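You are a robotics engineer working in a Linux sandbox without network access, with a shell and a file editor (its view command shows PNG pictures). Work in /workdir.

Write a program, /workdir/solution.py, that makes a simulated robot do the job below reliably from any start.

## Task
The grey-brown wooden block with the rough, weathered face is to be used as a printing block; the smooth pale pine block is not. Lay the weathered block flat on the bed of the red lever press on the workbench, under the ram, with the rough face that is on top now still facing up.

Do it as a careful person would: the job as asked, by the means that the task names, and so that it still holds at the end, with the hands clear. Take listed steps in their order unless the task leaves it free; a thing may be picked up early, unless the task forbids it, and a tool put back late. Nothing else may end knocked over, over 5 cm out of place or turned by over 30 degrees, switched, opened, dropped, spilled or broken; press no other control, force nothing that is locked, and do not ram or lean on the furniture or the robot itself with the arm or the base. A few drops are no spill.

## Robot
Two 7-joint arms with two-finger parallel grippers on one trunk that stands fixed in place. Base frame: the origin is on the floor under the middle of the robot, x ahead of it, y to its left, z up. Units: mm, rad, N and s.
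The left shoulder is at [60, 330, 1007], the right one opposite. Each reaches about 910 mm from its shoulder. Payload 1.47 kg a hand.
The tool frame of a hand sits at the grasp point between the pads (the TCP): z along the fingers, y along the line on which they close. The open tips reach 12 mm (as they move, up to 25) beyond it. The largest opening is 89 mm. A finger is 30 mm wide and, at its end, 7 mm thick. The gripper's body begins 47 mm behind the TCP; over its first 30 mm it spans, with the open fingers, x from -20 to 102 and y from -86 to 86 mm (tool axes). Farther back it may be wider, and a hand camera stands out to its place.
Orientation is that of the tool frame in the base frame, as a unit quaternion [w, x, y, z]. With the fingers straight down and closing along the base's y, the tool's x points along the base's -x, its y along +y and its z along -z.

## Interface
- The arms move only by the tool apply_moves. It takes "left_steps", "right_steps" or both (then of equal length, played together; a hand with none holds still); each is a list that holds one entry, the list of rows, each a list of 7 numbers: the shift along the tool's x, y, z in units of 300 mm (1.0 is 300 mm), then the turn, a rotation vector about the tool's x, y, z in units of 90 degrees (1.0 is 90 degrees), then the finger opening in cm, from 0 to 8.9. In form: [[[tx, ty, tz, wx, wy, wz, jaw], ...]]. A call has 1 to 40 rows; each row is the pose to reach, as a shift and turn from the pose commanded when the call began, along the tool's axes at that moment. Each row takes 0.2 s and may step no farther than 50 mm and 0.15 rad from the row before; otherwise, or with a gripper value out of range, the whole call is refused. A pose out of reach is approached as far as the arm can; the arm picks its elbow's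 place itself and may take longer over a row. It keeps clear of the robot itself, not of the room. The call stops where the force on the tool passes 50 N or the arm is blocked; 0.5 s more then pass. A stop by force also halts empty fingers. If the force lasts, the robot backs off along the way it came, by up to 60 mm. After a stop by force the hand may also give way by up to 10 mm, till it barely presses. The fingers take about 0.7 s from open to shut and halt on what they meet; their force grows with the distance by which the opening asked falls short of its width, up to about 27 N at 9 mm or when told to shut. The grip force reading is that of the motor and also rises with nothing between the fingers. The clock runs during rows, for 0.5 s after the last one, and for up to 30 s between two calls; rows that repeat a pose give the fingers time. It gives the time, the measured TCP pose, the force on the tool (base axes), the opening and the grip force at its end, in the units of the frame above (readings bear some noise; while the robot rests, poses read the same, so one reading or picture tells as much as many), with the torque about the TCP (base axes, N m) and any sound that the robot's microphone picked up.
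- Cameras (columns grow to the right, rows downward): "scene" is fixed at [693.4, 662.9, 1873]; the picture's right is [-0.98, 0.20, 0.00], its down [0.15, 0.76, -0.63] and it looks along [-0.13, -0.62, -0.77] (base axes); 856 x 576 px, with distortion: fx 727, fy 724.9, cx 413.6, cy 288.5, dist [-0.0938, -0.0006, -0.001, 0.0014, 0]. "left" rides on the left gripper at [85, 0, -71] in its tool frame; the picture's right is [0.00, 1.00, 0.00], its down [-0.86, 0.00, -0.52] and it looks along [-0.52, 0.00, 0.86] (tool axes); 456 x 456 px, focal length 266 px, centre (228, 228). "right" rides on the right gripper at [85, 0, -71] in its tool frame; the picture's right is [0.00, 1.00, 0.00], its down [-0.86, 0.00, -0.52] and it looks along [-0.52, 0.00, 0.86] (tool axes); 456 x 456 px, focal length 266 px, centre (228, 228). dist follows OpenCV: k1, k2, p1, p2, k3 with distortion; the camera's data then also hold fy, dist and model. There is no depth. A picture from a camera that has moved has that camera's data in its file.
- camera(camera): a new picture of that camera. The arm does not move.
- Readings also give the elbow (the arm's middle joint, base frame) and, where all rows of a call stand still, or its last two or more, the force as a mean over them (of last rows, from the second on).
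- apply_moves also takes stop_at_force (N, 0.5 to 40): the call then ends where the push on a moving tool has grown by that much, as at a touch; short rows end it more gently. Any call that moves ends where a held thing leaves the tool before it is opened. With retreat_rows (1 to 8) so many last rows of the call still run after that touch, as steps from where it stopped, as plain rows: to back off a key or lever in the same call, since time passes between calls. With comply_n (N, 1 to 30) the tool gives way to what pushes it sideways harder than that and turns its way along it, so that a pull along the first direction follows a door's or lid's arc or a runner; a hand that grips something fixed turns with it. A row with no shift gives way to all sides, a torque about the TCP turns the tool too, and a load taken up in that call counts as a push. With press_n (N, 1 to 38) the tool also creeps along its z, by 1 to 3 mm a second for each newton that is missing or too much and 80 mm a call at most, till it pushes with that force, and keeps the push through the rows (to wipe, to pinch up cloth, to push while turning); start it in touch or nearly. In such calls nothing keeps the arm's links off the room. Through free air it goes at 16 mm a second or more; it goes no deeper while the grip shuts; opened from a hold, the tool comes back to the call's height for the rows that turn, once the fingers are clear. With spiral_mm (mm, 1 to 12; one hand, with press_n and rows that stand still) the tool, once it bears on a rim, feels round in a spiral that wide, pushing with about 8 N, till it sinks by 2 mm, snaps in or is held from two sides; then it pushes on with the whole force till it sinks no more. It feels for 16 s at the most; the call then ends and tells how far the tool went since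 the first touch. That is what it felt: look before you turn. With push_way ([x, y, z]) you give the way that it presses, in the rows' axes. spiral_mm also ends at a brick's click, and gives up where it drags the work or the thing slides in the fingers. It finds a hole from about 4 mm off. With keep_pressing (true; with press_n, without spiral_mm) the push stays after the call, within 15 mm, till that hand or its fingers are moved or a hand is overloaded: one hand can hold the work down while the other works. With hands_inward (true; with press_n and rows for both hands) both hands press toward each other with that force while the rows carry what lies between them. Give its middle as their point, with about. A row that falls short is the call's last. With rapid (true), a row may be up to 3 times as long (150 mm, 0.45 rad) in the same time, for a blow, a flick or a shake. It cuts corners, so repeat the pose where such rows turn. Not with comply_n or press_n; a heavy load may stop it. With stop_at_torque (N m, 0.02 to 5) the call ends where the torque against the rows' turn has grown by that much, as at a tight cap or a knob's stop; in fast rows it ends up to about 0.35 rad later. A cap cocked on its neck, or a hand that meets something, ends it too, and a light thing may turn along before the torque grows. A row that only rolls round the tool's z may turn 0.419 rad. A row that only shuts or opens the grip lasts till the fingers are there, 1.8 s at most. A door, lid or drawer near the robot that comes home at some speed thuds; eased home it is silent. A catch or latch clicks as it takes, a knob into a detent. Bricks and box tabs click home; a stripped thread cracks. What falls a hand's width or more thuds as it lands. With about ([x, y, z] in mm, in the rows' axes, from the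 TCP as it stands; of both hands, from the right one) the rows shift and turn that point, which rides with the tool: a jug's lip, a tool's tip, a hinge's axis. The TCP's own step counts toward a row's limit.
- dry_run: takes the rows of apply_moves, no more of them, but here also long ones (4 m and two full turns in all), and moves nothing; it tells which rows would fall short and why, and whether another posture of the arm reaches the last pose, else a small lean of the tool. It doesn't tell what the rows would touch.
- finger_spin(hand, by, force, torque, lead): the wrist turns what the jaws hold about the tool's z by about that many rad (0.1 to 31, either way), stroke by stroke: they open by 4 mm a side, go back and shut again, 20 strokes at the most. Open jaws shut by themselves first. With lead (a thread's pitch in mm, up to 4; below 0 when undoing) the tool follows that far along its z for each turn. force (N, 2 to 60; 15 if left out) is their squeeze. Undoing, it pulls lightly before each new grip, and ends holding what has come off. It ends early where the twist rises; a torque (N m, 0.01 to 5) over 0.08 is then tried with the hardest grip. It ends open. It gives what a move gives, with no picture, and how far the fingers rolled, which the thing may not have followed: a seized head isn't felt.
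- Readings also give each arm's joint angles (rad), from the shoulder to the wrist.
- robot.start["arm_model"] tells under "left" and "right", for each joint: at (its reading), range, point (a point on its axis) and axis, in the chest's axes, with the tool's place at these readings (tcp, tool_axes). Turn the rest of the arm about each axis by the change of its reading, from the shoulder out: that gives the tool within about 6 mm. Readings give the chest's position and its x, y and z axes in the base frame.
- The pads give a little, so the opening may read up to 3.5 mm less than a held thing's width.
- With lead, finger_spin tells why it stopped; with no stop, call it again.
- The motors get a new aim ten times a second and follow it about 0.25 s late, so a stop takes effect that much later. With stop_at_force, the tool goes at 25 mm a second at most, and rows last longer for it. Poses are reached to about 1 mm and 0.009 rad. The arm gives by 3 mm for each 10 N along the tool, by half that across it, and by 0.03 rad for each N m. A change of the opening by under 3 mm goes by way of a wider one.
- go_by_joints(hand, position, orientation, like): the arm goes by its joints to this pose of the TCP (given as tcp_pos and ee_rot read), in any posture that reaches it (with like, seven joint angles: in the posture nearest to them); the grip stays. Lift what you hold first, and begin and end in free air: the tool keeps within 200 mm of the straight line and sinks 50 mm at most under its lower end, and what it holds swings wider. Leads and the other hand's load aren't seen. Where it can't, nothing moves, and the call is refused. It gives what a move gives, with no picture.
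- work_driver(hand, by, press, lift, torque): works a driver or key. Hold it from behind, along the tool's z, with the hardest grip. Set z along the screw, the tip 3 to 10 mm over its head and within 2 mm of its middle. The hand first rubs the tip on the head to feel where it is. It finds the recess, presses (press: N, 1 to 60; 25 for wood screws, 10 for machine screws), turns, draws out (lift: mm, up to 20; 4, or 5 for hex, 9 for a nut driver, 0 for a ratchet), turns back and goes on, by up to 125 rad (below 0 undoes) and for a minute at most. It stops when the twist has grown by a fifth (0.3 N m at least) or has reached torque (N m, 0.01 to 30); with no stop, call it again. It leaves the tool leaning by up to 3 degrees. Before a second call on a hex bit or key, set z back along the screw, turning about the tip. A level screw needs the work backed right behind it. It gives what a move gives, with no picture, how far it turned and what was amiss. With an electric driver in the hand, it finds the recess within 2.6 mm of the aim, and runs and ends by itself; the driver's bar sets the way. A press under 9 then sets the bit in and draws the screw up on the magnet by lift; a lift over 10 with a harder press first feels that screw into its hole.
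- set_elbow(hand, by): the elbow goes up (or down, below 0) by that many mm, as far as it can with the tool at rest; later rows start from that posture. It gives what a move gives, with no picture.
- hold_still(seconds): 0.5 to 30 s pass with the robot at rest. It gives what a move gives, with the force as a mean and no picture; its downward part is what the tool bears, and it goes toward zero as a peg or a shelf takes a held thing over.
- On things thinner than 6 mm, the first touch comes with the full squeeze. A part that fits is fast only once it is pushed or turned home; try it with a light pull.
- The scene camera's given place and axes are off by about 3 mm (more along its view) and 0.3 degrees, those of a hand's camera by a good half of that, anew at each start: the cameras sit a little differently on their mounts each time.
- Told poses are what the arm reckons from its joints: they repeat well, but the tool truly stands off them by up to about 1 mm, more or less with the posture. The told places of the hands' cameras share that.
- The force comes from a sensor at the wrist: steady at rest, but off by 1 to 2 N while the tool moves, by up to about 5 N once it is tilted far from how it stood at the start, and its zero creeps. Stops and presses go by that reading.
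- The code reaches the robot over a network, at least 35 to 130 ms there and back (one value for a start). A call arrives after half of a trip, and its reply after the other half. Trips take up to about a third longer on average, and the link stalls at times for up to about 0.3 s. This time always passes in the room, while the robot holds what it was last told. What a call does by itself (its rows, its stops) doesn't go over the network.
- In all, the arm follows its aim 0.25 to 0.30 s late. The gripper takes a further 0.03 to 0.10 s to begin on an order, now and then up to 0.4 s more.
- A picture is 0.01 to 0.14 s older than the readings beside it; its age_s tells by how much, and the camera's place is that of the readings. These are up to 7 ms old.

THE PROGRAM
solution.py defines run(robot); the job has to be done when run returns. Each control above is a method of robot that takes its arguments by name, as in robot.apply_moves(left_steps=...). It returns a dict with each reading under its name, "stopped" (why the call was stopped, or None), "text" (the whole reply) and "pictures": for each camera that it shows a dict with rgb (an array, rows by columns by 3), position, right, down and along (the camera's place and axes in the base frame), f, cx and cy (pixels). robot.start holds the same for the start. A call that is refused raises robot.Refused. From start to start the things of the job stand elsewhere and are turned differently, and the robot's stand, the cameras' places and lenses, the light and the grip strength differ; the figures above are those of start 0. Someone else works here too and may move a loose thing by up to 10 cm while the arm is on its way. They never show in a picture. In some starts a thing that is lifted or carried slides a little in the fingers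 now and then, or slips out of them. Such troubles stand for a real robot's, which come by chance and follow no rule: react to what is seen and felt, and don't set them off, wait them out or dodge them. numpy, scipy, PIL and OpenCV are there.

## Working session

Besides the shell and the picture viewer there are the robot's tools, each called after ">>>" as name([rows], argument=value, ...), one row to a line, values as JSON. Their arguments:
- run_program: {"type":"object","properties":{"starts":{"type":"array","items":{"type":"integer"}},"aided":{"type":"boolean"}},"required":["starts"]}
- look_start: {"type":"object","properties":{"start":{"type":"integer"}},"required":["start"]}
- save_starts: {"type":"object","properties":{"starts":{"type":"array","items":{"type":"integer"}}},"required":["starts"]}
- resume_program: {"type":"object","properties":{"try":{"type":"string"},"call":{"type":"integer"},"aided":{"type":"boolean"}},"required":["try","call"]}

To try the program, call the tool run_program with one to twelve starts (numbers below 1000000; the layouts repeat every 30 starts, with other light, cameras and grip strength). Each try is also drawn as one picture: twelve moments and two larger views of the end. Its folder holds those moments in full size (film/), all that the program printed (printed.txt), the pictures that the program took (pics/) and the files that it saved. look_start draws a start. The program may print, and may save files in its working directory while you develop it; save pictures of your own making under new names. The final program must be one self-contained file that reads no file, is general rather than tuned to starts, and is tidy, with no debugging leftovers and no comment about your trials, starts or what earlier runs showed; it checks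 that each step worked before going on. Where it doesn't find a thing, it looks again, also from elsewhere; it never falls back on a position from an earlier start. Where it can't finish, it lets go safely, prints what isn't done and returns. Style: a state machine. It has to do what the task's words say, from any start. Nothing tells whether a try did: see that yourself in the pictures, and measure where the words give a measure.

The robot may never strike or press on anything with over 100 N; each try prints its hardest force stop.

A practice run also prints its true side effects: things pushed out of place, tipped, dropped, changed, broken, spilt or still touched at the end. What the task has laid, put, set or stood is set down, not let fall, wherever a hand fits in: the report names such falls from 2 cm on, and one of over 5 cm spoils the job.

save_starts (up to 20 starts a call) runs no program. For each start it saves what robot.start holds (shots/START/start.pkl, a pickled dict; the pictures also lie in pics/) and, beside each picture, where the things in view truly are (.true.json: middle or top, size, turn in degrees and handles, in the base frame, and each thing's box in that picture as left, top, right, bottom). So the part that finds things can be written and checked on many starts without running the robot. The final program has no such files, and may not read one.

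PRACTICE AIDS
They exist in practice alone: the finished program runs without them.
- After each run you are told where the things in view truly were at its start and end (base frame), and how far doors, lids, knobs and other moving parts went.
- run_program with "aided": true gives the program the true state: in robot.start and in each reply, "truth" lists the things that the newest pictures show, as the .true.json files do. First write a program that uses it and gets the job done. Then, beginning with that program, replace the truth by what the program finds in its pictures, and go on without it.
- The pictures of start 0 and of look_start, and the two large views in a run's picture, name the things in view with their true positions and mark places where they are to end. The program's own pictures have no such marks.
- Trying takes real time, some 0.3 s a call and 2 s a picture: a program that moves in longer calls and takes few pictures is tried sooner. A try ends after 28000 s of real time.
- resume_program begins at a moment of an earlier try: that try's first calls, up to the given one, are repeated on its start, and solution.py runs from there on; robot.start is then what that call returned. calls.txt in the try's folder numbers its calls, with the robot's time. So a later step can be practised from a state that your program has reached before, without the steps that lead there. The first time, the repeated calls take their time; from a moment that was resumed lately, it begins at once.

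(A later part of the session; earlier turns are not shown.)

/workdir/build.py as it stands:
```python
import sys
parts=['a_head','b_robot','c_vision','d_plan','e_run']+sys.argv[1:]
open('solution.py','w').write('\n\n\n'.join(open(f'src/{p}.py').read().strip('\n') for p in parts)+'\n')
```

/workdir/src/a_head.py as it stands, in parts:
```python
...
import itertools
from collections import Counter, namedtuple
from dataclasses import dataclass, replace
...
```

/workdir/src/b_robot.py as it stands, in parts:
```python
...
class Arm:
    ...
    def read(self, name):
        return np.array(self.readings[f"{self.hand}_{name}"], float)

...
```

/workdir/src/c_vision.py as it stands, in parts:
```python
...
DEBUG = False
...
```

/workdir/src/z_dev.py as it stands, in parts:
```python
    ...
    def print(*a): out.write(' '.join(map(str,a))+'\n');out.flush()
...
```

```bash
cd /workdir && cat src/c_vision.py
```

```text
# ---------------------------------------------------------------------------------------------
# Vision
# ---------------------------------------------------------------------------------------------
# A "tone" is (lightness, red over green, green over blue), all on a log scale.
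TONE = np.float32([[0, 1, 0], [1, -1, 0], [0, 1, -1]])
EDGE_WEIGHTS = np.float32([1.0, 3.0, 2.5])
CELL = 4.0      # mm, of maps of the bench
MOTTLED = 0.014  # ripple of lightness that tells weathered wood from planed wood
DEBUG = False

# How things look: their box, and the middle and spread of their tone against that of the bench.
Look = namedtuple("Look", "box tone spread")
BENCH_LOOK = Look(None, (0.0, 0.0, 0.0), (1.0, 0.1, 0.2))
WEATHERED_LOOK = Look(BLOCK, (0.0, -0.16, -0.2), (0.3, 0.055, 0.09))
SHADED_LOOK = Look(BLOCK, (-0.3, -0.16, -0.21), (0.8, 0.06, 0.1))  # the same, under a hand
PINE_LOOK = Look(BLOCK, (0.37, -0.1, -0.18), (0.15, 0.05, 0.09))
STEEL_LOOK = Look(STEEL, (-0.45, -0.21, -0.34), (0.45, 0.06, 0.08))

# How far a fit searches: along, across and up in the thing's frame, then yaw, pitch and roll.
FLAT = np.array([6, 6, 0, 4 * DEG, 0, 0])

# The support is the share of a thing's edges that the pictures confirm.
Fit = namedtuple("Fit", "place support sharpness")


class View:
    """A picture with its camera, and the parts of the robot that may stand in it."""

    def __init__(self, picture, arms, bench_tone=None):
        self.picture, self.bench_tone = picture, bench_tone
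        self.eye = np.array(picture["position"], float)
        self.axes = np.array([picture[name] for name in ("right", "down", "along")], float)
        self.robot_parts = [part for arm in arms for part in arm.parts()]
        self.blurred = {}

    def pixels(self, points):
        picture, local = self.picture, (points - self.eye) @ self.axes.T
        ray = local[..., :2] / np.maximum(local[..., 2:], 1.0)
        if picture.get("dist") is not None:
            square = np.minimum((ray ** 2).sum(-1, keepdims=True), 1.0)
            ray = ray * (1 + picture["dist"][0] * square + picture["dist"][1] * square ** 2)
        focal = (picture["f"], picture.get("fy", picture["f"]))
        return ray * focal + (picture["cx"] - 0.5, picture["cy"] - 0.5)

    def sees(self, points, blockers=()):
        pixels, size = self.pixels(points), np.array(self.picture["rgb"].shape[1::-1])
        framed = ((pixels > 2) & (pixels < size - 3)).all(-1)
        framed &= (points - self.eye) @ self.axes[2] > 10
        if framed.any():
            framed[framed] = ~Solids([*self.robot_parts, *blockers]).hide(self.eye, points[framed])
        return framed

    def tones(self, pixels, blur=0.7):
        level = max(-1, round(2 * np.log2(blur)))
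        if level not in self.blurred:
            soft = cv2.GaussianBlur(np.sqrt(np.float32(self.picture["rgb"]) + 8), (0, 0),
                                    2 ** (level / 2))
            self.blurred[level] = 2 * np.log(soft) @ TONE.T
        table = np.float32(pixels).reshape(len(pixels), -1, 2)
        tones = cv2.remap(self.blurred[level], table, None, cv2.INTER_LINEAR,
                          borderMode=cv2.BORDER_REPLICATE)
        return tones.reshape(pixels.shape[:-1] + (3,))

    def tones_at(self, points, blur=0.7):
        return self.tones(self.pixels(points), blur)

    def likeness(self, look, points):
        """How well the tone at each point agrees with a look, from 0 to 1."""
        deviation = (self.tones_at(points, 1.0) - self.bench_tone - look.tone) / look.spread
        return np.exp(-0.5 * (deviation ** 2).sum(-1))


@functools.cache
def edge_pieces(boxes):
    """The boxes' edges cut into short pieces: four points on each, and its two faces' normals."""
    pieces, normals = [], []
    for box, axis, ends in itertools.product(boxes, range(3), itertools.product((0, 1), (0, 1))):
        low, high = box[0][axis], box[1][axis]
        count = max(1, round((high - low) / 28))
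        points, faces = np.zeros((4 * count, 3)), np.zeros((2, 3))
        points[:, axis] = np.linspace(low + 3, high - 3, 4 * count)
        for face, other, end in zip(faces, ((axis + 1) % 3, (axis + 2) % 3), ends):
            points[:, other], face[other] = box[end][other], 2 * end - 1
        pieces += list(points.reshape(count, 4, 3))
        normals += [faces] * count
    return np.array(pieces), np.array(normals)


class Outline:
    """Those pieces of a thing's edges that a view should show if the thing is near a place."""

    def __init__(self, view, boxes, place, blockers):
        pieces, normals = edge_pieces(boxes)
        points = to_base(place, pieces)
        sight = to_local(place, view.eye) - pieces.mean(1)
        distance = np.linalg.norm(sight, axis=1)
        run = view.pixels(points[:, -1]) - view.pixels(points[:, 0])
        length = np.linalg.norm(run, axis=1)
        own = [(place, box + np.outer((1, -1), (2, 2, 2))) for box in boxes]
        shown = ((np.einsum("nfa,na->nf", normals, sight).max(1) > 0.08 * distance)
                 & (length > 3) & view.sees(points, [*blockers, *own]).all(1))
        self.view, self.pieces = view, pieces[shown]
        self.across = run[shown, ::-1] * (1, -1) / length[shown, None]
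        self.weights = np.sqrt(length[shown])
        self.scale = view.picture["f"] / np.median(distance)  # pixels a mm

    def contrast(self, places, width, offset=0.0):
        """The step in tone across each piece, for each place; width and offset are in pixels."""
        pixels = self.view.pixels(at_places(places, self.pieces.reshape(-1, 3)))
        pixels = pixels.reshape(len(places), -1, 4, 2)
        a, b = (self.view.tones(pixels + side * self.across[:, None], 0.7 * width)
                for side in (offset - width, offset + width))
        return np.linalg.norm((a - b).mean(2) * EDGE_WEIGHTS, axis=-1)

    def score(self, places, reach):
        contrast = self.contrast(places, max(1.0, reach * self.scale))
        return np.log1p(contrast / 0.12) @ self.weights

    def confirmed(self, place):
        """The weight of the pieces that lie on a clear edge of the picture."""
        width = max(1.0, 0.8 * self.scale)
        on, off = ([self.contrast(place[None], width, step * width)[0] for step in offsets]
                   for offsets in ((-1, 0, 1), (-3, 3)))
        return ((np.max(on, 0) > 0.09) & (np.max(on, 0) > 1.2 * np.max(off, 0))) @ self.weights


def fit(views, boxes, place, spread, blockers=()):
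    """Move a thing's edges onto those in the pictures, by a cloud of places that shrinks."""
    random, count = np.random.default_rng(0), 50 * np.count_nonzero(spread)
    frame = np.eye(6)
    frame[:3, :3] = turn(place[3]).T
    cloud = place + random.normal(size=(count, 6)) * spread @ frame
    for reach in (5.0, 2.5, 1.2, 0.6):
        outlines = [Outline(view, tuple(boxes), place, blockers) for view in views]
        outlines = [outline for outline in outlines if len(outline.pieces)]
        if sum(len(outline.pieces) for outline in outlines) < 4:
            return Fit(place, 0.0, 0.0)
        for _ in range(3):
            scores = sum(outline.score(cloud, reach) for outline in outlines)
            best = cloud[np.argsort(-scores)[:count // 8]]
            place = best.mean(0)
            mix = random.normal(size=(count, len(best))) / np.sqrt(len(best))
            jitter = random.normal(size=(count, 6)) * spread * reach / 15
            cloud = place + mix @ (best - place) + jitter @ frame
    total = sum(outline.weights.sum() for outline in outlines)
    return Fit(place, sum(outline.confirmed(place) for outline in outlines) / total,
               scores.max() / total)


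def plane(xs, ys, z):
    return np.stack(np.broadcast_arrays(xs[:, None], ys, z), -1)


def find_painted(views, boxes, paint):
    """The rough place, facing the robot, at which these boxes cover enough paint, or None."""
    origins = plane(np.arange(450, 1050, 12.0), np.arange(-800, 800, 12.0), BENCH_Z).reshape(-1, 3)
    points = origins[:, None] + np.vstack([box_points(box, 45) for box in boxes])
    painted, seen = 0, 0.3 * points.shape[1]
    for view in views:
        shown = view.sees(points)
        painted += (shown * np.clip(paint(view.tones_at(points, 2.0)), 0, 1)).sum(1)
        seen += shown.sum(1)
    share = painted / seen
    if share.max() < 0.35:
        return None
    near = np.linalg.norm(origins - origins[np.argmax(share)], axis=1) < 80
    return flat_place(*origins[near & (share > 0.9 * share.max()), :2].mean(0), 0.0)


def find_press(views):
    red_parts = [((-68, -45, 14), (-68, 45, 14)), ((-45, -70, 14), (100, -70, 14)),
                 ((-45, 70, 14), (100, 70, 14)), ((92, -14, 40), (92, 14, 220)),
                 ((0, -14, 215), (55, 14, 215))]
    return find_painted(views, red_parts, lambda tone: (tone[..., 1] - 0.45) / 0.4)


def find_vice(views):
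    blue_parts = [((-40, -65, 14), (85, 65, 14)), ((-90, -25, 60), (20, 25, 100))]
    rough = find_painted(views, blue_parts, lambda tone: -tone[..., 1:].sum(-1) / 0.3)
    if rough is None:
        return None
    fits = [fit(views, VICE[:1], moved(rough, ahead, 0, aside), FLAT * (1, 1, 0, 0, 0, 0),
                placed(rough, VICE[1:])) for ahead in (-15, 15) for aside in (-20, 0, 20)]
    return max(fits, key=lambda found: found.sharpness).place


def measure_press(views, rough):
    """The press's exact place, or None. The views are shifted to agree on it."""
    fits = [(view, fit([view], [PLATE, BED], rough, FLAT, placed(rough, PRESS_FRAME)))
            for view in views]
    fits = [(view, found.place) for view, found in fits if found.support > 0.3]
    if not fits:
        return None
    press = np.mean([place for _, place in fits], 0)
    for view, place in fits:
        view.eye += (press - place)[:3]
    return press


def find_edge(views, press):
    """The x of the bench's front edge: where its wood ends, less what shows of its front face."""
    xs = press[0] - np.arange(95, 400, 2.0)
    points = plane(xs, press[1] + np.arange(-400, 300, 10.0), BENCH_Z)
    seen = [view.sees(points) for view in views]
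    wood = sum(shown * view.likeness(BENCH_LOOK, points) for view, shown in zip(views, seen))
    return xs[np.argmax(np.cumsum(wood.sum(1) / (sum(seen).sum(1) + 1) - 0.4))] + 10


@functools.cache
def top_patterns(box):
    """Filters that answer to a box's top face on a map, for a fan of yaws."""
    ticks = CELL * np.arange(-22, 23)
    patterns = {}
    for yaw in np.arange(0, 180, 7.5) * DEG:
        beyond = (np.abs(plane(ticks, ticks, 0) @ turn(yaw)) - box[1])[..., :2].max(-1)
        inside, around = beyond < 0, (beyond > 2) & (beyond < 12)
        patterns[yaw] = np.float32(inside / inside.sum() - 0.6 * around / around.sum())
    return patterns


def propose(views, look, area, z, blockers, count):
    """Level places, in an area of the bench, at which a top face of this look may lie."""
    xs, ys = (np.arange(low - 70, high + 70, CELL) for low, high in area)
    points = plane(xs, ys, z + look.box[1][2])
    seen = [view.sees(points, blockers) for view in views]
    alike = sum(shown * view.likeness(look, points) for view, shown in zip(views, seen))
    chart = np.float32((alike + 0.02) / (sum(seen) + 0.1))
    yaws, patterns = zip(*top_patterns(look.box).items())
    answers = np.array([cv2.filter2D(chart, -1, pattern) for pattern in patterns])
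    low, high = np.transpose(area)
    best = answers.max(0) * ((points[..., :2] > low) & (points[..., :2] < high)).all(-1)
    for _ in range(count):
        i, j = np.unravel_index(np.argmax(best), best.shape)
        if best[i, j] > 0.12:
            yield flat_place(xs[i], ys[j], yaws[np.argmax(answers[:, i, j])], z)
        best[np.linalg.norm(points - points[i, j], axis=-1) < 0.9 * look.box[1][1]] = 0


def top_points(box, place):
    (x0, y0, _), (x1, y1, z) = box
    return to_base(place, box_points(((x0 + 4, y0 + 4, z), (x1 - 4, y1 - 4, z)), 4))


def best_fit(views, look, fits, blockers):
    """The place of the fit that agrees best in both edges and tone, or None if none is good."""
    rated = []
    for found in fits:
        top = top_points(look.box, found.place)
        alike = np.concatenate([view.likeness(look, top)[view.sees(top, blockers)]
                                for view in views])
        if len(alike) > 0.25 * len(top) and alike.mean() > 0.25 and found.support > 0.45:
            rated.append((found.sharpness * np.sqrt(alike.mean() * found.support), found.place))
        if DEBUG: print('      ',found.place[:3],found.place[3:]/DEG,f'sup {found.support:.2f} sharp {found.sharpness:.2f} like {alike.mean() if len(alike) else 0:.2f} vis {len(alike)/len(top):.2f} rough {roughness(views, found.place, blockers):.3f}')
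    return max(rated, key=lambda pair: pair[0])[1] if rated else None


def roughness(views, place, blockers):
    """How mottled the top of a block is, in the view that shows it largest."""
    top = to_base(place, box_points(((-48, -17, THICKNESS), (48, 17, THICKNESS)), 3))
    view, shown = max(((view, top[view.sees(top, blockers)]) for view in views),
                      key=lambda pair: len(pair[1]) / np.linalg.norm(pair[0].eye - place[:3]) ** 2)
    if len(shown) < 30:
        return 0.0
    ripple = (view.tones_at(shown, 1.0) - view.tones_at(shown, 2.8))[:, 0]
    return np.median(np.abs(ripple - np.median(ripple)))


def settled(place, press):
    """The place of a block whose top is at this spot, at rest on the bench and the press."""
    under = box_points(((-57, -26, 0), (57, 26, 0)), 5)
    spots = to_local(press, to_base(flat_place(*place[[0, 1, 3]]), under))[:, :2]
    heights = np.max([high[2] * ((spots > low[:2]) & (spots < high[:2])).all(1)
                      for low, high in (PLATE, BED)], 0)
    rise, along, across = linprog((1, 0, 0), -np.c_[np.ones(len(under)), under[:, :2]], -heights,
                                  bounds=(None, None)).x
    angles = (place[3], -np.arctan(along), np.arctan(across))
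    middle = to_base(place, (0, 0, THICKNESS)) - THICKNESS * turn(*angles)[:, 2]
    return np.r_[middle[:2], BENCH_Z + rise, angles]


def fit_on_press(views, guess, press, blockers):
    """Fit a block that lies or leans on the press's foot."""
    for spread in (FLAT, FLAT / 2):
        found = fit(views, [BLOCK], settled(guess, press), spread, blockers)
        guess = found.place
    return found


def survey(views, world):
    """The world as the views show it now. Of the two wooden blocks, the mottled one is taken."""
    press = measure_press(views, world.press)
    if press is None:
        return replace(world, block=None)
    x, y = press[:2]
    bench = plane(x + np.arange(-170, 200, 12.0), y + np.arange(-450, 400, 12.0), BENCH_Z)
    for view in views:
        view.bench_tone = np.median(view.tones_at(bench)[view.sees(bench)], 0)
    edge = find_edge(views, press) if world.edge is None else world.edge
    blockers = placed(press, PRESS_FRAME) + placed(world.vice, VICE[:2])
    fixtures = World(press=press, vice=world.vice).obstacles()

    def on_bench(look):
        guesses = propose(views, look, ((edge, x + 260), (y - 560, y + 400)), BENCH_Z,
                          blockers + placed(press, [((-75, -70, 0), (125, 70, 62))]), 5)
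        fits = [fit(views, [look.box], guess, FLAT, blockers) for guess in guesses]
        return [found for found in fits
                if fixtures.distance(to_base(found.place, (0, 0, 7))) > 0]

    steel = best_fit(views, STEEL_LOOK, on_bench(STEEL_LOOK), blockers)
    steel = world.steel if steel is None else steel
    blockers += placed(steel, [STEEL])

    fits = [found for found in on_bench(WEATHERED_LOOK)
            if fixtures.distance(to_base(found.place, box_points(BLOCK, 7))).min() > -6]
    for rise in (7, 18, BED_HEIGHT):
        fits += [fit_on_press(views, guess, press, blockers) for guess in propose(
            views, WEATHERED_LOOK, ((x - 150, x + 150), (y - 150, y + 150)), BENCH_Z + rise,
            blockers, 1)]
    rough = [found for found in fits if roughness(views, found.place, blockers) > MOTTLED]
    block = best_fit(views, WEATHERED_LOOK, rough, blockers)

    others = [found for found in on_bench(PINE_LOOK)
              if block is None or not close_to(found.place, block, WIDTH - 5, np.pi)]
    pine = best_fit(views, PINE_LOOK, others, blockers)
    pine = world.pine if pine is None else pine
    return replace(world, press=press, edge=edge, steel=steel, block=block, pine=pine)


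def find_block_near(view, world):
    """The block's place in a close view, looked for around where it was last seen, or None."""
    known = world.block
    blockers = placed(world.press, PRESS_FRAME) + placed(world.steel, [STEEL])
    area = [(middle - 110, middle + 110) for middle in known[:2]]
    guesses = [known, *propose([view], SHADED_LOOK, area, known[2], blockers, 2)]
    guesses = [np.r_[facing(guess, known[3])[:4], known[4:]] for guess in guesses]
    fits = [fit([view], [BLOCK], guess, FLAT * 0.7, blockers) for guess in guesses]
    return best_fit([view], SHADED_LOOK, fits, blockers)
```

```bash
cd /workdir && cat src/d_plan.py
```

```text
# ---------------------------------------------------------------------------------------------
# Planning
# ---------------------------------------------------------------------------------------------
ROOMY, TIGHT = 12.0, 6.0   # margins kept round other things
HIGH, LOW = 110.0, 50.0    # heights over the grip at which a descent begins and pauses
CARRY_Z = BENCH_Z + BED_HEIGHT + 12
EDGE_GAP = 55.0            # the block's middle stays this far behind the edge of the bench
NOSE_UP = 10 * DEG         # lets the block pass over the bed even if it sags in the fingers
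DRAW_JAW = 14.0
BLOCK_POINTS = box_points(BLOCK, 15)
BLOCK_CORE = BLOCK + np.outer((1, -1), (1, 1, 1))


class Grip(namedtuple("Grip", "along up lean")):
    """Where the TCP is in the block's frame, and how the tool leans while the block is level."""

    @classmethod
    def deep(cls, along, lean_degrees):
        """A grip across the block that reaches almost down to its underside."""
        return cls(along, 3.0 + finger_drop(WIDTH - 2, lean_degrees * DEG), lean_degrees * DEG)

    def pose(self, place):
        return np.r_[to_base(place, (self.along, 0, self.up)), place[3], self.lean - place[4]]

    def place(self, pose):
        angles = (pose[3], self.lean - pose[4], 0.0)
        return np.r_[pose[:3] - turn(*angles) @ (self.along, 0, self.up), angles]


LAYING_GRIPS = [Grip.deep(-34, 35), Grip.deep(-44, 30)]
SHIFTING_GRIPS = [Grip.deep(*pair) for pair in sorted(
    itertools.product((0, -20, 20, -38, 38), (0, 12, -12, 24, -24, 35, -35, -48)),
    key=lambda pair: abs(pair[0]) + 0.7 * abs(pair[1]))]


class Kind(Enum):
    LAY = auto()    # carry the block under the ram
    SHIFT = auto()  # carry it to a spot where a laying grip fits
    DRAW = auto()   # slide it with the fingertips to where it can be gripped


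@dataclass
class Job:
    kind: Kind
    arm: Arm
    jaw: float
    approach: list            # poses up to the pause just over the block
    contact: np.ndarray       # the pose in which the fingers take the block
    route: list               # the block's places from where it lies to just over its goal
    grip: Grip = None

    def follow(self, change):
        """Take up a small change of the block's place."""
        self.route[0] = self.route[0] + change
        contact = (self.grip.pose(self.route[0]) if self.grip
                   else self.contact + np.r_[change[:3], 0, 0])
        self.approach[-1] = self.approach[-1] + contact - self.contact
        self.contact = contact


def entering(goal):
    """The block's places from in front of the press to just over the bed."""
    raised = np.array([0, 0, 0, 0, -NOSE_UP, 0])
    return [moved(goal, -135, 26) + raised, moved(goal, -16, 26) + raised, moved(goal, 0, 7)]


def unrolled(place):
    """The place that the block takes when the closing fingers square it about its long axis."""
    middle = to_base(place, (0, 0, THICKNESS / 2))
    return np.r_[middle - turn(*place[3:5]) @ (0, 0, THICKNESS / 2), place[3:5], 0.0]


def lifted(place):
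    return moved(place, up=max(CARRY_Z - place[2], 7.0))


class Planner:
    """Finds jobs whose every move is in reach and keeps a margin from all other things."""

    def __init__(self, world, arms, margin):
        self.world, self.arms, self.margin = world, arms, margin
        self.obstacles = world.obstacles(margin)
        self.snug = world.obstacles(min(margin, 4.0))
        self.bare = world.obstacles()
        self.jaw = WIDTH + (20 if margin >= ROOMY else 11)

    # -- checks --
    @staticmethod
    def _berth(poses, most):
        """A wider berth that grows with the distance from both ends of a path."""
        way = np.r_[0, np.cumsum(np.linalg.norm(np.diff(poses[:, :3], axis=0), axis=1))]
        return np.clip(0.25 * (np.minimum(way, way[-1] - way) - 40), 0, most)[:, None]

    @staticmethod
    def hand_clear(poses, jaw, solids, berth=0.0):
        balls = hand_balls(jaw)
        points = riding(poses, balls[:, :3])
        return bool(((solids.distance(points) > balls[:, 3] + berth)
                     & (points[..., 2] - balls[:, 3] > BENCH_Z - 1)).all())

    def trace(self, arm, joints, path, jaw, solids=None, berth=20.0):
        """The joint angles at the end of a path, or None if it is blocked or out of reach."""
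        solids = solids or self.obstacles
        if joints is None or not arm.chain.may_reach(np.array(path[1:])).all():
            return None
        poses = steps(path, 16)
        if not self.hand_clear(poses, jaw, solids, self._berth(poses, berth)):
            return None
        postures = arm.chain.follow(joints, steps(path, 45))
        if postures is None:
            return None
        balls = arm.chain.forearm(postures)
        clear = (self.bare.distance(balls) > 62 + self.margin) & (balls[..., 2] > BENCH_Z + 90)
        return postures[-1] if clear.all() else None

    def block_clear(self, route, berth=18.0):
        """Whether the block stays over the bench and comes no nearer to things than it must."""
        places = np.vstack([route[0], steps(route, 16)])
        gap = self.bare.distance(at_places(places, BLOCK_POINTS))
        least = np.minimum(min(gap[0].min() - 1.5, 4.0) + self._berth(places, 99), berth)
        front = min(self.world.edge + EDGE_GAP, places[0, 0] - 1)
        return bool((gap > least).all() and places[:, 0].min() > front)

    def room_at(self, place):
        return self.bare.distance(to_base(place, BLOCK_POINTS)).min()

    # -- the empty hand --
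    def transit(self, arm, joints, start, end, jaw):
        """A path through the air, without its start, and the joint angles at its end."""
        back, top = self.world.edge - 70, BENCH_Z + 260
        over_start, over_end = (np.r_[p[:2], max(p[2], top), p[3:]] for p in (start, end))
        near_start, near_end = (np.r_[min(p[0], back), p[1:4], 0] for p in (over_start, over_end))
        for vias in ([], [over_start, over_end], [near_start, near_end]):
            reached = self.trace(arm, joints, [start, *vias, end], jaw, berth=30)
            if reached is not None:
                return [*vias, end], reached
        return None, None

    def rises(self, pose, jaw, solids, block):
        """Free ways up from a pose at the block, straight or slanting back, as (low, high)."""
        slants = itertools.product((0.6, 1.3), (pose[3], self.world.press[3]))
        for slant, yaw in [(0.0, 0.0), *slants]:
            back = -slant * turn(yaw)[:2, 0]
            low, high = (pose + np.r_[h * back, h, 0, 0] for h in (LOW, HIGH))
            poses = steps([pose, high], 10)
            if (self.hand_clear(poses, jaw, solids)
                    and self.hand_clear(poses[poses[:, 2] >= low[2]], jaw, self.obstacles)
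                    and (block is None
                         or self.hand_clear(poses, jaw, Solids([(block, BLOCK_CORE)])))):
                yield low, high

    def approach(self, arm, contact, jaw, block, from_home=False):
        """The path to the pause over a contact pose, and the joint angles at the contact."""
        if (arm.chain.may_reach(contact) and self.hand_clear(contact, jaw, self.obstacles)
                and not any(close_to(contact, bump, 12, 5 * DEG) for bump in self.world.bumps)):
            start, joints = (arm.home, arm.home_joints) if from_home else (arm.pose, arm.joints)
            for low, high in itertools.islice(self.rises(contact, jaw, self.obstacles, block), 1):
                path, joints = self.transit(arm, joints, start, high, jaw)
                joints = self.trace(arm, joints, [high, contact], jaw, berth=0)
                if joints is not None:
                    return [*path, low], joints
        return None, None

    def way_home(self, arm):
        pose = arm.pose
        tops = [pose] if pose[2] > BENCH_Z + 200 else [
            high for _, high in self.rises(pose, arm.jaw, self.snug, self.world.block)]
        for top in tops:
            joints = self.trace(arm, arm.joints, [pose, top], arm.jaw, self.snug, berth=0)
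            path, _ = self.transit(arm, joints, top, arm.home, arm.jaw)
            if path:
                return [top, *path]
        return None

    def picks(self, place, grips, from_home=False):
        """Ways to grip the block at a place, as (job without a route yet, joint angles)."""
        options = []
        for (rank, grip), arm, end in itertools.product(enumerate(grips), self.arms, (0, np.pi)):
            easiest = arm.chain.heading(place) + SIDE[arm.hand] * 30 * DEG
            yaw = nearest_angle(place[3] + end, easiest + SIDE[arm.hand] * 125 * DEG)
            stretch = np.linalg.norm(place[:3] - arm.chain.shoulder)
            cost = rank / 4 + abs(yaw - easiest) + stretch / 200
            options.append((cost, arm, grip, unrolled(facing(place, yaw))))
        for _, arm, grip, held in sorted(options, key=lambda option: option[0]):
            contact = grip.pose(held)
            path, joints = self.approach(arm, contact, self.jaw, place, from_home)
            if path:
                yield Job(Kind.SHIFT, arm, self.jaw, path, contact, [held], grip), joints

    # -- the hand with the block --
    def carry(self, job, joints, ending, detours=True):
        """A route from the job's first place through the ending: low and round other things,
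        or else over them."""
        first, last = lifted(job.route[0]), ending[0]
        ways = [[]]
        if detours:
            middle, lane = (first + last) / 2, self.world.edge + EDGE_GAP + 5
            spots = [first[:2], last[:2], (last[0], first[1]), (lane, middle[1])]
            spots += [middle[:2] + reach * turn(angle)[:2, 0] for reach in (45, 90)
                      for angle in np.arange(8) * np.pi / 4]
            ways += [[flat_place(*spot, yaw, first[2])]
                     for spot in spots for yaw in (first[3], last[3])]
            ways.append([moved(first, up=40), moved(last, up=40)])
        for way in ways:
            route = [job.route[0], first, *way, *ending]
            if self.block_clear(route):
                reached = self.trace(job.arm, joints, list(map(job.grip.pose, route)), WIDTH,
                                     berth=8)
                if reached is not None:
                    return route, reached
        return None, None

    def fits_press(self, job, joints, places):
        poses = list(map(job.grip.pose, places))
        return self.trace(job.arm, joints, poses, WIDTH, self.snug, berth=0) is not None

    def laying(self, job, joints, detours=True):
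        """The job with a route that ends under the ram, or None."""
        start, goal = job.route[0], self.world.goal()
        way_in = entering(goal)
        if not job.arm.chain.may_reach(job.grip.pose(goal)):
            return None
        if abs(start[2] - goal[2]) < 4 and abs(start[4]) < 4 * DEG:
            route = [start, moved(start, up=5), way_in[-1]]
            if self.block_clear(route, berth=3) and self.fits_press(job, joints, [*route, goal]):
                return replace(job, kind=Kind.LAY, route=route)
        before = moved(goal, -135, CARRY_Z - goal[2])
        direct = list(map(job.grip.pose, (start, before, goal)))
        if job.arm.chain.follow(joints, steps(direct, 45)) is None:
            return None
        route, joints = self.carry(job, joints, [before], detours)
        if route and self.fits_press(job, joints, [before, *way_in, goal]):
            return replace(job, kind=Kind.LAY, route=route + way_in)
        return None

    def spots(self):
        """Free places on the bench, each with a lazy test of whether the block can be laid
        from there."""
        def test(place):
            return functools.cache(lambda: any(
                self.laying(*pick, detours=False)
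                for pick in self.picks(place, LAYING_GRIPS[:1], from_home=True)))

        press, wide = self.world.press, self.world.obstacles(self.margin + 6)
        places = [flat_place(self.world.edge + depth, press[1] + aside, press[3] + yaw * DEG)
                  for depth in (80, 120, 160, 200) for aside in range(-385, 246, 35)
                  for yaw in (0, -25, 25)]
        return [(place, test(place)) for place in places if self.room_at(place) > 20
                and self.hand_clear(LAYING_GRIPS[0].pose(place), self.jaw, wide)]

    def shifting(self, job, joints, detours):
        """The job with a route to a spot from where the block can be laid, or None."""
        start, options = job.route[0], []
        for (place, is_good), other_end in itertools.product(self.spots, (False, True)):
            goal = facing(place, start[3])
            goal[3] += other_end * np.pi * np.sign(start[3] - goal[3])
            if job.arm.chain.may_reach(job.grip.pose(goal)):
                cost = (np.linalg.norm(goal[:2] - start[:2]) + 60 * abs(goal[3] - start[3])
                        + np.linalg.norm(goal[:2] - entering(self.world.goal())[0][:2])
                        + 100 * abs(place[3] - self.world.press[3]))
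                options.append((cost, goal, is_good))
        options.sort(key=lambda option: option[0])
        usable = (goal for _, goal, is_good in options[:60]
                  if self.hand_clear(job.grip.pose(goal), job.jaw, self.obstacles) and is_good())
        for goal in itertools.islice(usable, 3 if detours else 12):
            route, _ = self.carry(job, joints, [lifted(goal), moved(goal, up=20)], detours)
            if route:
                return replace(job, kind=Kind.SHIFT, route=route)
        return None

    # -- whole jobs --
    def layings(self):
        jobs = (self.laying(*pick) for pick in self.picks(self.world.block, LAYING_GRIPS))
        return filter(None, jobs)

    def shiftings(self):
        first, again = itertools.tee(self.picks(self.world.block, SHIFTING_GRIPS))
        return filter(None, itertools.chain(
            (self.shifting(*pick, detours=False) for pick in itertools.islice(first, 12)),
            (self.shifting(*pick, detours=True) for pick in itertools.islice(again, 4))))

    def drawings(self):
        """Jobs that slide the block, straight or round a corner, to where it can be gripped."""
        block = self.world.block
        shifts = [np.r_[-way * turn(angle * DEG)[:2, 0], 0, 0, 0, 0]
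                  for way in range(40, 260, 20) for angle in sorted(range(-170, 190, 10), key=abs)]
        for cornered, shift in itertools.product((False, True), shifts):
            route = [block, *[block + shift * (0, 1, 0, 0, 0, 0)] * cornered, block + shift]
            goal = flat_place(*route[-1][[0, 1, 3]])
            short = goal - 10 * shift / np.linalg.norm(shift)
            if (self.room_at(goal) > 15 and self.block_clear(route, berth=8)
                    and any(self.picks(short, SHIFTING_GRIPS[:20], from_home=True))):
                yield from self.drawing(route)

    def drawing(self, route):
        """Jobs that slide the block along a route, with the fingertips on its top."""
        block = route[0]
        arms = sorted(self.arms, key=lambda arm: np.linalg.norm(block[:3] - arm.chain.shoulder))
        for nearer, lean, arm, veer in itertools.product(
                (0, 16), (15, 25, 35, 45, -40, -60), arms, (12, 35, -12)):
            heading = arm.chain.heading(block)
            spot = to_base(block, (0, 0, THICKNESS)) - nearer * turn(heading)[:, 0]
            yaw = heading + SIDE[arm.hand] * (veer * DEG + (np.pi if lean < 0 else 0))
            contact = np.r_[spot, yaw, lean * DEG]
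            contact[:3] -= tool_axes(contact) @ (15 * np.sign(lean), 0, fingertip(DRAW_JAW))
            path, joints = self.approach(arm, contact, DRAW_JAW, block)
            poses = [contact + (place - block)[:5] for place in route]
            if self.trace(arm, joints, poses, DRAW_JAW, berth=0) is not None:
                yield Job(Kind.DRAW, arm, DRAW_JAW, path, contact, route)


def choose_job(world, arms):
    """The most direct job that both the model and the robot's own dry run allow, or None."""
    roomy, tight = Planner(world, arms, ROOMY), Planner(world, arms, TIGHT)
    for search in (roomy.layings, tight.layings, roomy.shiftings, tight.shiftings,
                   roomy.drawings, tight.drawings):
        for job in itertools.islice(search(), 5):
            onward = list(map(job.grip.pose, job.route[1:])) if job.grip else []
            if job.arm.can_go([*job.approach, job.contact, *onward]):
                return job
    return None
```

```bash
cd /workdir && cat src/e_run.py; cat src/z_dev.py
```

```text
# ---------------------------------------------------------------------------------------------
# The state machine
# ---------------------------------------------------------------------------------------------
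SQUEEZE = WIDTH - 16  # an opening that gives the full grip force
MOST_JOBS = 20

# From where the hands look over the bench, in the order tried: the distance before the press,
# the height, the lean in degrees, and for each hand its y from the press and its yaw in degrees.
VIEWPOINTS = [(210, 1190, 14, (50, -5), (-250, 0)),
              (190, 1130, 14, (130, -30), (-170, 25)),
              (180, 1220, 20, (-60, -15), (-400, -5)),
              (260, 1220, 10, (230, 5), (-100, 0))]


class State(Enum):
    FIND_PRESS = auto()
    FIND_VICE = auto()
    SURVEY = auto()
    PLAN = auto()
    APPROACH = auto()
    DRAW = auto()
    GRIP = auto()
    CARRY = auto()
    SET_DOWN = auto()
    LET_GO = auto()
    WITHDRAW = auto()
    DONE = auto()
    FAILED = auto()


class Machine:
    """Each state is the method of its name, which returns the next state.

    Every job, finished or broken off, ends with WITHDRAW and a new SURVEY. Only SURVEY, with
    the hands clear, decides that the work is done.
    """

    def __init__(self, robot):
        self.robot = robot
        self.readings = dict(robot.start)
        self.arms = [Arm(robot, hand, self.readings) for hand in SIDE]
        self.world = World()
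        self.bench_tones = {}
        self.job = None
        self.jobs_begun = 0
        self.unconfirmed = None  # a surveyed place of the block that the close look did not find
        self.trouble = None

    def run(self):
        state = State.FIND_PRESS
        while state not in (State.DONE, State.FAILED):
            try:
                state = getattr(self, state.name.lower())()
            except self.robot.Refused as refusal:
                state = self.give_up(f"the robot refused a move ({refusal})")
        if state is State.DONE:
            print("Done: the weathered block lies flat on the bed, under the ram.")
        else:
            print(f"Not done: the weathered block is not known to lie under the ram; {self.trouble}.")

    def give_up(self, trouble):
        """End the work, after putting down what is held."""
        first, self.trouble = self.trouble is None, self.trouble or trouble
        return State.SET_DOWN if first and self.job and self.holding() else State.FAILED

    def holding(self):
        arm = self.job.arm
        return abs(arm.read("finger_gap") - WIDTH) < 5 and arm.read("grasp_force") > 5

    def look(self, camera):
        picture = self.robot.camera(camera=camera)["pictures"][camera]
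        return View(picture, self.arms, self.bench_tones.get(camera))

    def viewpoint(self, back, aside, z, yaw, lean):
        x, y = self.world.press[:2]
        return np.array([min(x - back, 570), y + aside, z, yaw * DEG, lean * DEG])

    def look_from(self, poses):
        for arm, pose in zip(self.arms, poses):
            arm.move([np.array(pose)], FAST)
        return [self.look(arm.hand) for arm in self.arms]

    def go_home(self):
        for arm in self.arms:
            arm.move([arm.home], FAST)
            arm.raise_elbow()

    # -- states --
    def find_press(self):
        views = [View(picture, self.arms) for picture in self.robot.start["pictures"].values()]
        self.world.press = find_press(views)
        for veer in (-15, 30):
            if self.world.press is None:
                poses = [(*arm.home[:3], SIDE[arm.hand] * veer * DEG, 25 * DEG) for arm in self.arms]
                self.world.press = find_press([*self.look_from(poses), self.look("scene")])
        if self.world.press is None:
            return self.give_up("the red press was not found")
        return State.FIND_VICE

    def find_vice(self):
        arm = self.arms[1]
        arm.move([self.viewpoint(330, -430, 1210, -20, 10)], FAST)
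        self.world.vice = find_vice([self.look(arm.hand)])
        return State.SURVEY

    def survey(self):
        for back, z, lean, *hands in VIEWPOINTS:
            views = self.look_from([self.viewpoint(back, aside, z, yaw, lean)
                                    for aside, yaw in hands])
            self.world = survey(views, self.world)
            if self.world.block is not None:
                break
        else:
            return self.give_up("the block was not found")
        self.bench_tones = {hand: view.bench_tone for hand, view in zip(SIDE, views)}
        self.go_home()
        return State.DONE if self.world.block_is_under_ram() else State.PLAN

    def plan(self):
        if self.jobs_begun == MOST_JOBS:
            return self.give_up("too many attempts failed")
        self.jobs_begun += 1
        self.job = choose_job(self.world, self.arms)
        if self.job is None:
            return self.give_up("no safe way to move it was found")
        print(f"{self.job.kind.name.capitalize()} the block with the {self.job.arm.hand} hand.")
        return State.APPROACH

    def approach(self):
        """Go to just over the block, look whether it is still there, and correct the aim."""
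        job, arm, known = self.job, self.job.arm, self.world.block
        arm.jaw = job.jaw
        if not (arm.move(job.approach[:-1], FAST) and arm.move(job.approach[-1:], STEADY)):
            print("The hand was stopped on its way to the block.")
            return State.WITHDRAW
        seen = find_block_near(self.look(arm.hand), self.world)
        if seen is not None and close_to(seen, known, 11, 6 * DEG):
            job.follow(seen - known)
            self.world.block = seen
        elif self.unconfirmed is None or not close_to(self.unconfirmed, known, 5, 3 * DEG):
            print("The block is not seen where it was.")
            self.unconfirmed = known
            return State.WITHDRAW
        return State.DRAW if job.kind is Kind.DRAW else State.GRIP

    def draw(self):
        job, arm = self.job, self.job.arm
        if arm.touch_down(job.contact, 5):
            for a, b in zip(job.route, job.route[1:]):
                if not arm.move([arm.pose + np.r_[(b - a)[:2], 0, 0, 0]], GUARDED, press_n=8,
                                push_way=(-arm.axes[2]).tolist()):
                    break
        else:
            print("The fingertips did not come down on the block.")
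        self.world.block = None
        return State.WITHDRAW

    def grip(self):
        job, arm = self.job, self.job.arm
        if not arm.move([job.approach[-1], job.contact], GUARDED, stop_at_force=8):
            print("The fingers met something on their way down.")
            self.world = replace(self.world, block=None, bumps=(*self.world.bumps, job.contact))
            return State.WITHDRAW
        arm.set_jaw(SQUEEZE)
        if not self.holding():
            print("The fingers did not close on the block.")
            return State.LET_GO
        return State.CARRY

    def carry(self):
        job, arm = self.job, self.job.arm
        for place in job.route[1:]:
            near_column = close_to(place, self.world.goal(), 10, np.pi)
            speed, guard = (GUARDED, {"stop_at_force": 10}) if near_column else (STEADY, {})
            arrived = arm.move([job.grip.pose(place)], speed, **guard)
            if not self.holding():
                print("The block has left the fingers.")
                self.world.block = None
                return State.WITHDRAW
            if not arrived:
                print("The hand was stopped while it carried the block.")
                break
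        return State.SET_DOWN

    def set_down(self):
        """Lower the block, wherever it is, until something bears it."""
        arm, grip = self.job.arm, self.job.grip
        rest = grip.pose(settled(grip.place(arm.pose), self.world.press))
        if not arm.touch_down(np.r_[arm.pose[:2], rest[2], arm.pose[3:]], 9):
            print("The block did not come to rest at the expected height.")
        return State.LET_GO

    def let_go(self):
        arm = self.job.arm
        self.world.block = self.job.grip.place(arm.pose) if self.holding() else None
        arm.set_jaw(self.job.jaw)
        return State.WITHDRAW

    def withdraw(self):
        arm = self.job.arm
        for margin in (ROOMY, TIGHT, 0.0, -8.0):
            world = self.world if margin > 0 else replace(self.world, block=None)
            path = Planner(world, self.arms, margin).way_home(arm)
            if path and arm.move(path[:1], STEADY) and arm.move(path[1:], FAST):
                arm.jaw = OPEN
                arm.raise_elbow()
                return State.FAILED if self.trouble else State.SURVEY
        return self.give_up("the hand found no free way back")


def run(robot):
    Machine(robot).run()
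import pickle
def run(robot):
    out=open('detail.txt','w')
    def print(*a): out.write(' '.join(map(str,a))+'\n');out.flush()
    T={};log=[];m=Machine(robot);tag=['start',0]
    def upd(r):
        for x in r.get('truth') or []: T[x['name']]=x
    upd(robot.start)
    def look(camera):
        r=robot.camera(camera=camera);upd(r);p=r['pictures'][camera]
        rd={k:v for k,v in m.readings.items() if k not in('pictures','text','arm_model')};rd['world']=dict(vars(m.world));rd['tones']=dict(m.bench_tones);rd['grip']=tuple(m.job.grip) if m.job and m.job.grip else None
        log.append((f'{tag[0]}{tag[1]}',camera,p,rd,dict(T)))
        return View(p,m.arms,m.bench_tones.get(camera))
    m.look=look
    def f(p): return None if p is None else ' '.join('%.0f'%v for v in np.r_[p[:3],p[3:]/DEG])
    def wrap(n):
        g=getattr(m,n)
        def h():
            tag[0]=n;tag[1]+=1
            if 'HOOK' in globals():
                s=HOOK(m,n,T)
                if s: return s
            s=g();upd(m.readings) if n not in('survey','approach') else 0;b=T.get('weathered block');tr=f"| true {' '.join('%.0f'%v for v in b['centre'])} {b['yaw']:.0f} t{b['tilt']}" if b else ''
            c=f"{m.readings['clock']:.0f}"
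            if n=='survey': print(' ',c,n,'block',f(m.world.block),tr,*([f(m.world.press),'st',m.world.steel is not None,'pi',m.world.pine is not None] if m.jobs_begun==0 else []))
            elif n=='plan' and m.job: j=m.job;print(' ',c,'jaw',j.jaw,'along',j.grip and j.grip.along,'at',f(j.contact),'to',f(j.route[-1]),len(j.route))
            elif n=='approach': print(' ',c,n,f(m.world.block),tr)
            elif n in('set_down','draw') or n in('grip','carry') and s not in(State.CARRY,State.SET_DOWN): a=m.job.arm;print(' ',c,n,f(a.pose),'gap',a.read('finger_gap'),'F',a.read('wrist_force'),(m.readings['stopped'] or '')[:60],tr)
            if INHAND and n in('grip','carry') and s in(State.CARRY,State.SET_DOWN): look(m.job.arm.hand)
            if n=='set_down': open('texts.txt','a').write(m.readings['text']+'\n\n')
            return s
        setattr(m,n,h)
    def wrapmove(a):
        g=a.move
        def h(path,speed,**k):
            r=g(path,speed,**k);upd(m.readings);b=T.get('weathered block')
            if tag[0]=='carry' and b:
                nom=m.job.grip.place(a.pose);d=to_local(nom,b['centre'])-(0,0,14);t=b['tilt']-abs(nom[4]/DEG)
                if abs(d[2])>2.5 or abs(t)>2.5:
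                    print('      slid',m.readings['clock'],f(nom),d.round(1),'tilt',b['tilt'],a.read('finger_gap'),a.read('grasp_force'),a.read('wrist_force'))
                    if m.holding(): look(a.hand)
            return r
        a.move=h
    for a in m.arms: wrapmove(a)
    for s in list(State)[:-2]: wrap(s.name.lower())
    try: m.run()
    finally: pickle.dump(log,open('log.pkl','wb'))
INHAND=True
```

```bash
cd /workdir && python - <<'E'
import re
p='src/c_vision.py';s=open(p).read()
s=s.replace("DEBUG = False\n","")
s=re.sub(r"        if DEBUG: print.*\n","",s)
s=s.replace("CELL = 4.0      # mm, of maps of the bench","CELL = 4.0       # mm, of maps of the bench")
open(p,'w').write(s)
p='src/a_head.py';s=open(p).read()
s=s.replace("from collections import Counter, namedtuple","from collections import namedtuple")
open(p,'w').write(s)
E
head -20 offplan.py; cat vt.py; awk 'length>100{print FILENAME": "FNR": "length}' src/[a-e]_*.py; python -m pyflakes --version; python -m pycodestyle --version; python -m flake8 --version; ls runs; python build.py z_dev
```

```text
import sys,time,pickle,glob,os
os.environ['OMP_NUM_THREADS']=os.environ['OPENBLAS_NUM_THREADS']='1'
import numpy as np
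exec('\n'.join(open('src/'+f).read() for f in ['a_head.py','b_robot.py','c_vision.py','d_plan.py']))
class Fake:
    start=pickle.load(open('shots/0/start.pkl','rb'))
    def dry_run(s,**k): return {'text':''}
def arms_home():
    rd=dict(Fake.start);A=[Arm(Fake(),h,rd) for h in SIDE]
    for a in A:
        rd[a.hand+'_tcp_pos']=a.home[:3];rd[a.hand+'_joint angles']=a.home_joints
        rd[a.hand+'_ee_rot']=np.roll(Rotation.from_matrix(tool_axes(a.home)).as_quat(),1)
    return A
def mk(X,Y,b,st,pi):
    return World(flat_place(X,Y,0),b,flat_place(st[0],st[1],98*DEG),flat_place(pi[0],pi[1],0),flat_place(X-100,Y-550,0),X-200)
L={0:(770,50,(739,-180,70),(827,-270),(857,230)),1:(720,50,(584,-96,56),(652,-270),(682,230)),2:(720,100,(560,79,60),(570,-220),(600,280)),3:(820,200,(760,-167,-141),(861,-120),(891,380)),4:(720,150,(630,21,180),(620,-139),(650,361)),5:(720,50,(617,-265,-90),(688,-270),(718,230)),6:(720,100,(570,-161,97),(658,-220),(688,280)),7:(770,50,(819,-173,-66),(712,-270),(742,230)),8:(720,100,(750,-178,139),(620,-268),(650,232)),9:(820,100,(674,-63,-112),(720,-283),(750,217)),10:(720,150,(755,-29,-19),(677,-170),(707,330)),11:(820,100,(661,-79,66),(850,-220),(880,280)),12:(720,100,(601,-27,12),(565,-220),(595,280)),13:(720,100,(761,-124,-132),(620,-175),(650,325)),14:(720,100,(691,-62,-22),(750,-220),(780,280)),15:(770,100,(623,-184,-140),(740,-220),(770,280)),16:(720,150,(639,-17,-74),(620,-205),(650,295)),17:(720,150,(613,-88,-41),(760,-170),(790,330)),18:(770,100,(663,-40,110),(810,-220),(840,280)),19:(770,50,(742,-273,38),(622,-270),(652,230))}
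def layout(s):
    X,Y,b,st,pi=L[s];return mk(X,Y,flat_place(b[0],b[1],b[2]*DEG),st,pi)
def solve(w):
    A=arms_home();out=[];ok=False
import os,re,sys,time
os.environ['OMP_NUM_THREADS']=os.environ['OPENBLAS_NUM_THREADS']='1'
from data import *
exec('\n'.join(open('src/'+f).read() for f in ['a_head.py','b_robot.py','c_vision.py']))
np.set_printoptions(precision=1,suppress=True,linewidth=200)
class Fake: start=load(0)[0]
def views(P,rd):
    A=[Arm(Fake(),h,rd) for h in SIDE]
    return {c:View(P[c],A) for c in P},A
def tplace(t): return flat_place(*t['centre'][:2],t['yaw']*DEG,t['centre'][2]-t['size'][2]/2)
def err(p,t):
    c=to_base(p,(0,0,t['size'][2]/2))-t['centre']
    return np.r_[c,(nearest_angle(p[3],t['yaw']*DEG,np.pi))/DEG-t['yaw'],np.degrees(np.arccos(turn(*p[3:])[2,2]))-t['tilt']]
src/e_run.py: 59: 102
src/e_run.py: 94: 101
002_start16
003_start0
003_start1
003_start2
003_start3
003_start4
003_start5
003_start6
003_start7
003_start8
003_start9
004_start4
005_start124
005_start154
005_start34
005_start4
005_start64
005_start94
006_start30
006_start32
006_start35
006_start37
006_start40
006_start43
007_start124
007_start31
007_start33
007_start34
007_start36
007_start4
007_start64
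007_start94
008_start38
008_start39
008_start41
008_start42
008_start44
008_start45
008_start46
008_start47
008_start48
008_start49
python3.13: No module named pyflakes
python3.13: No module named pycodestyle
python3.13: No module named flake8
```

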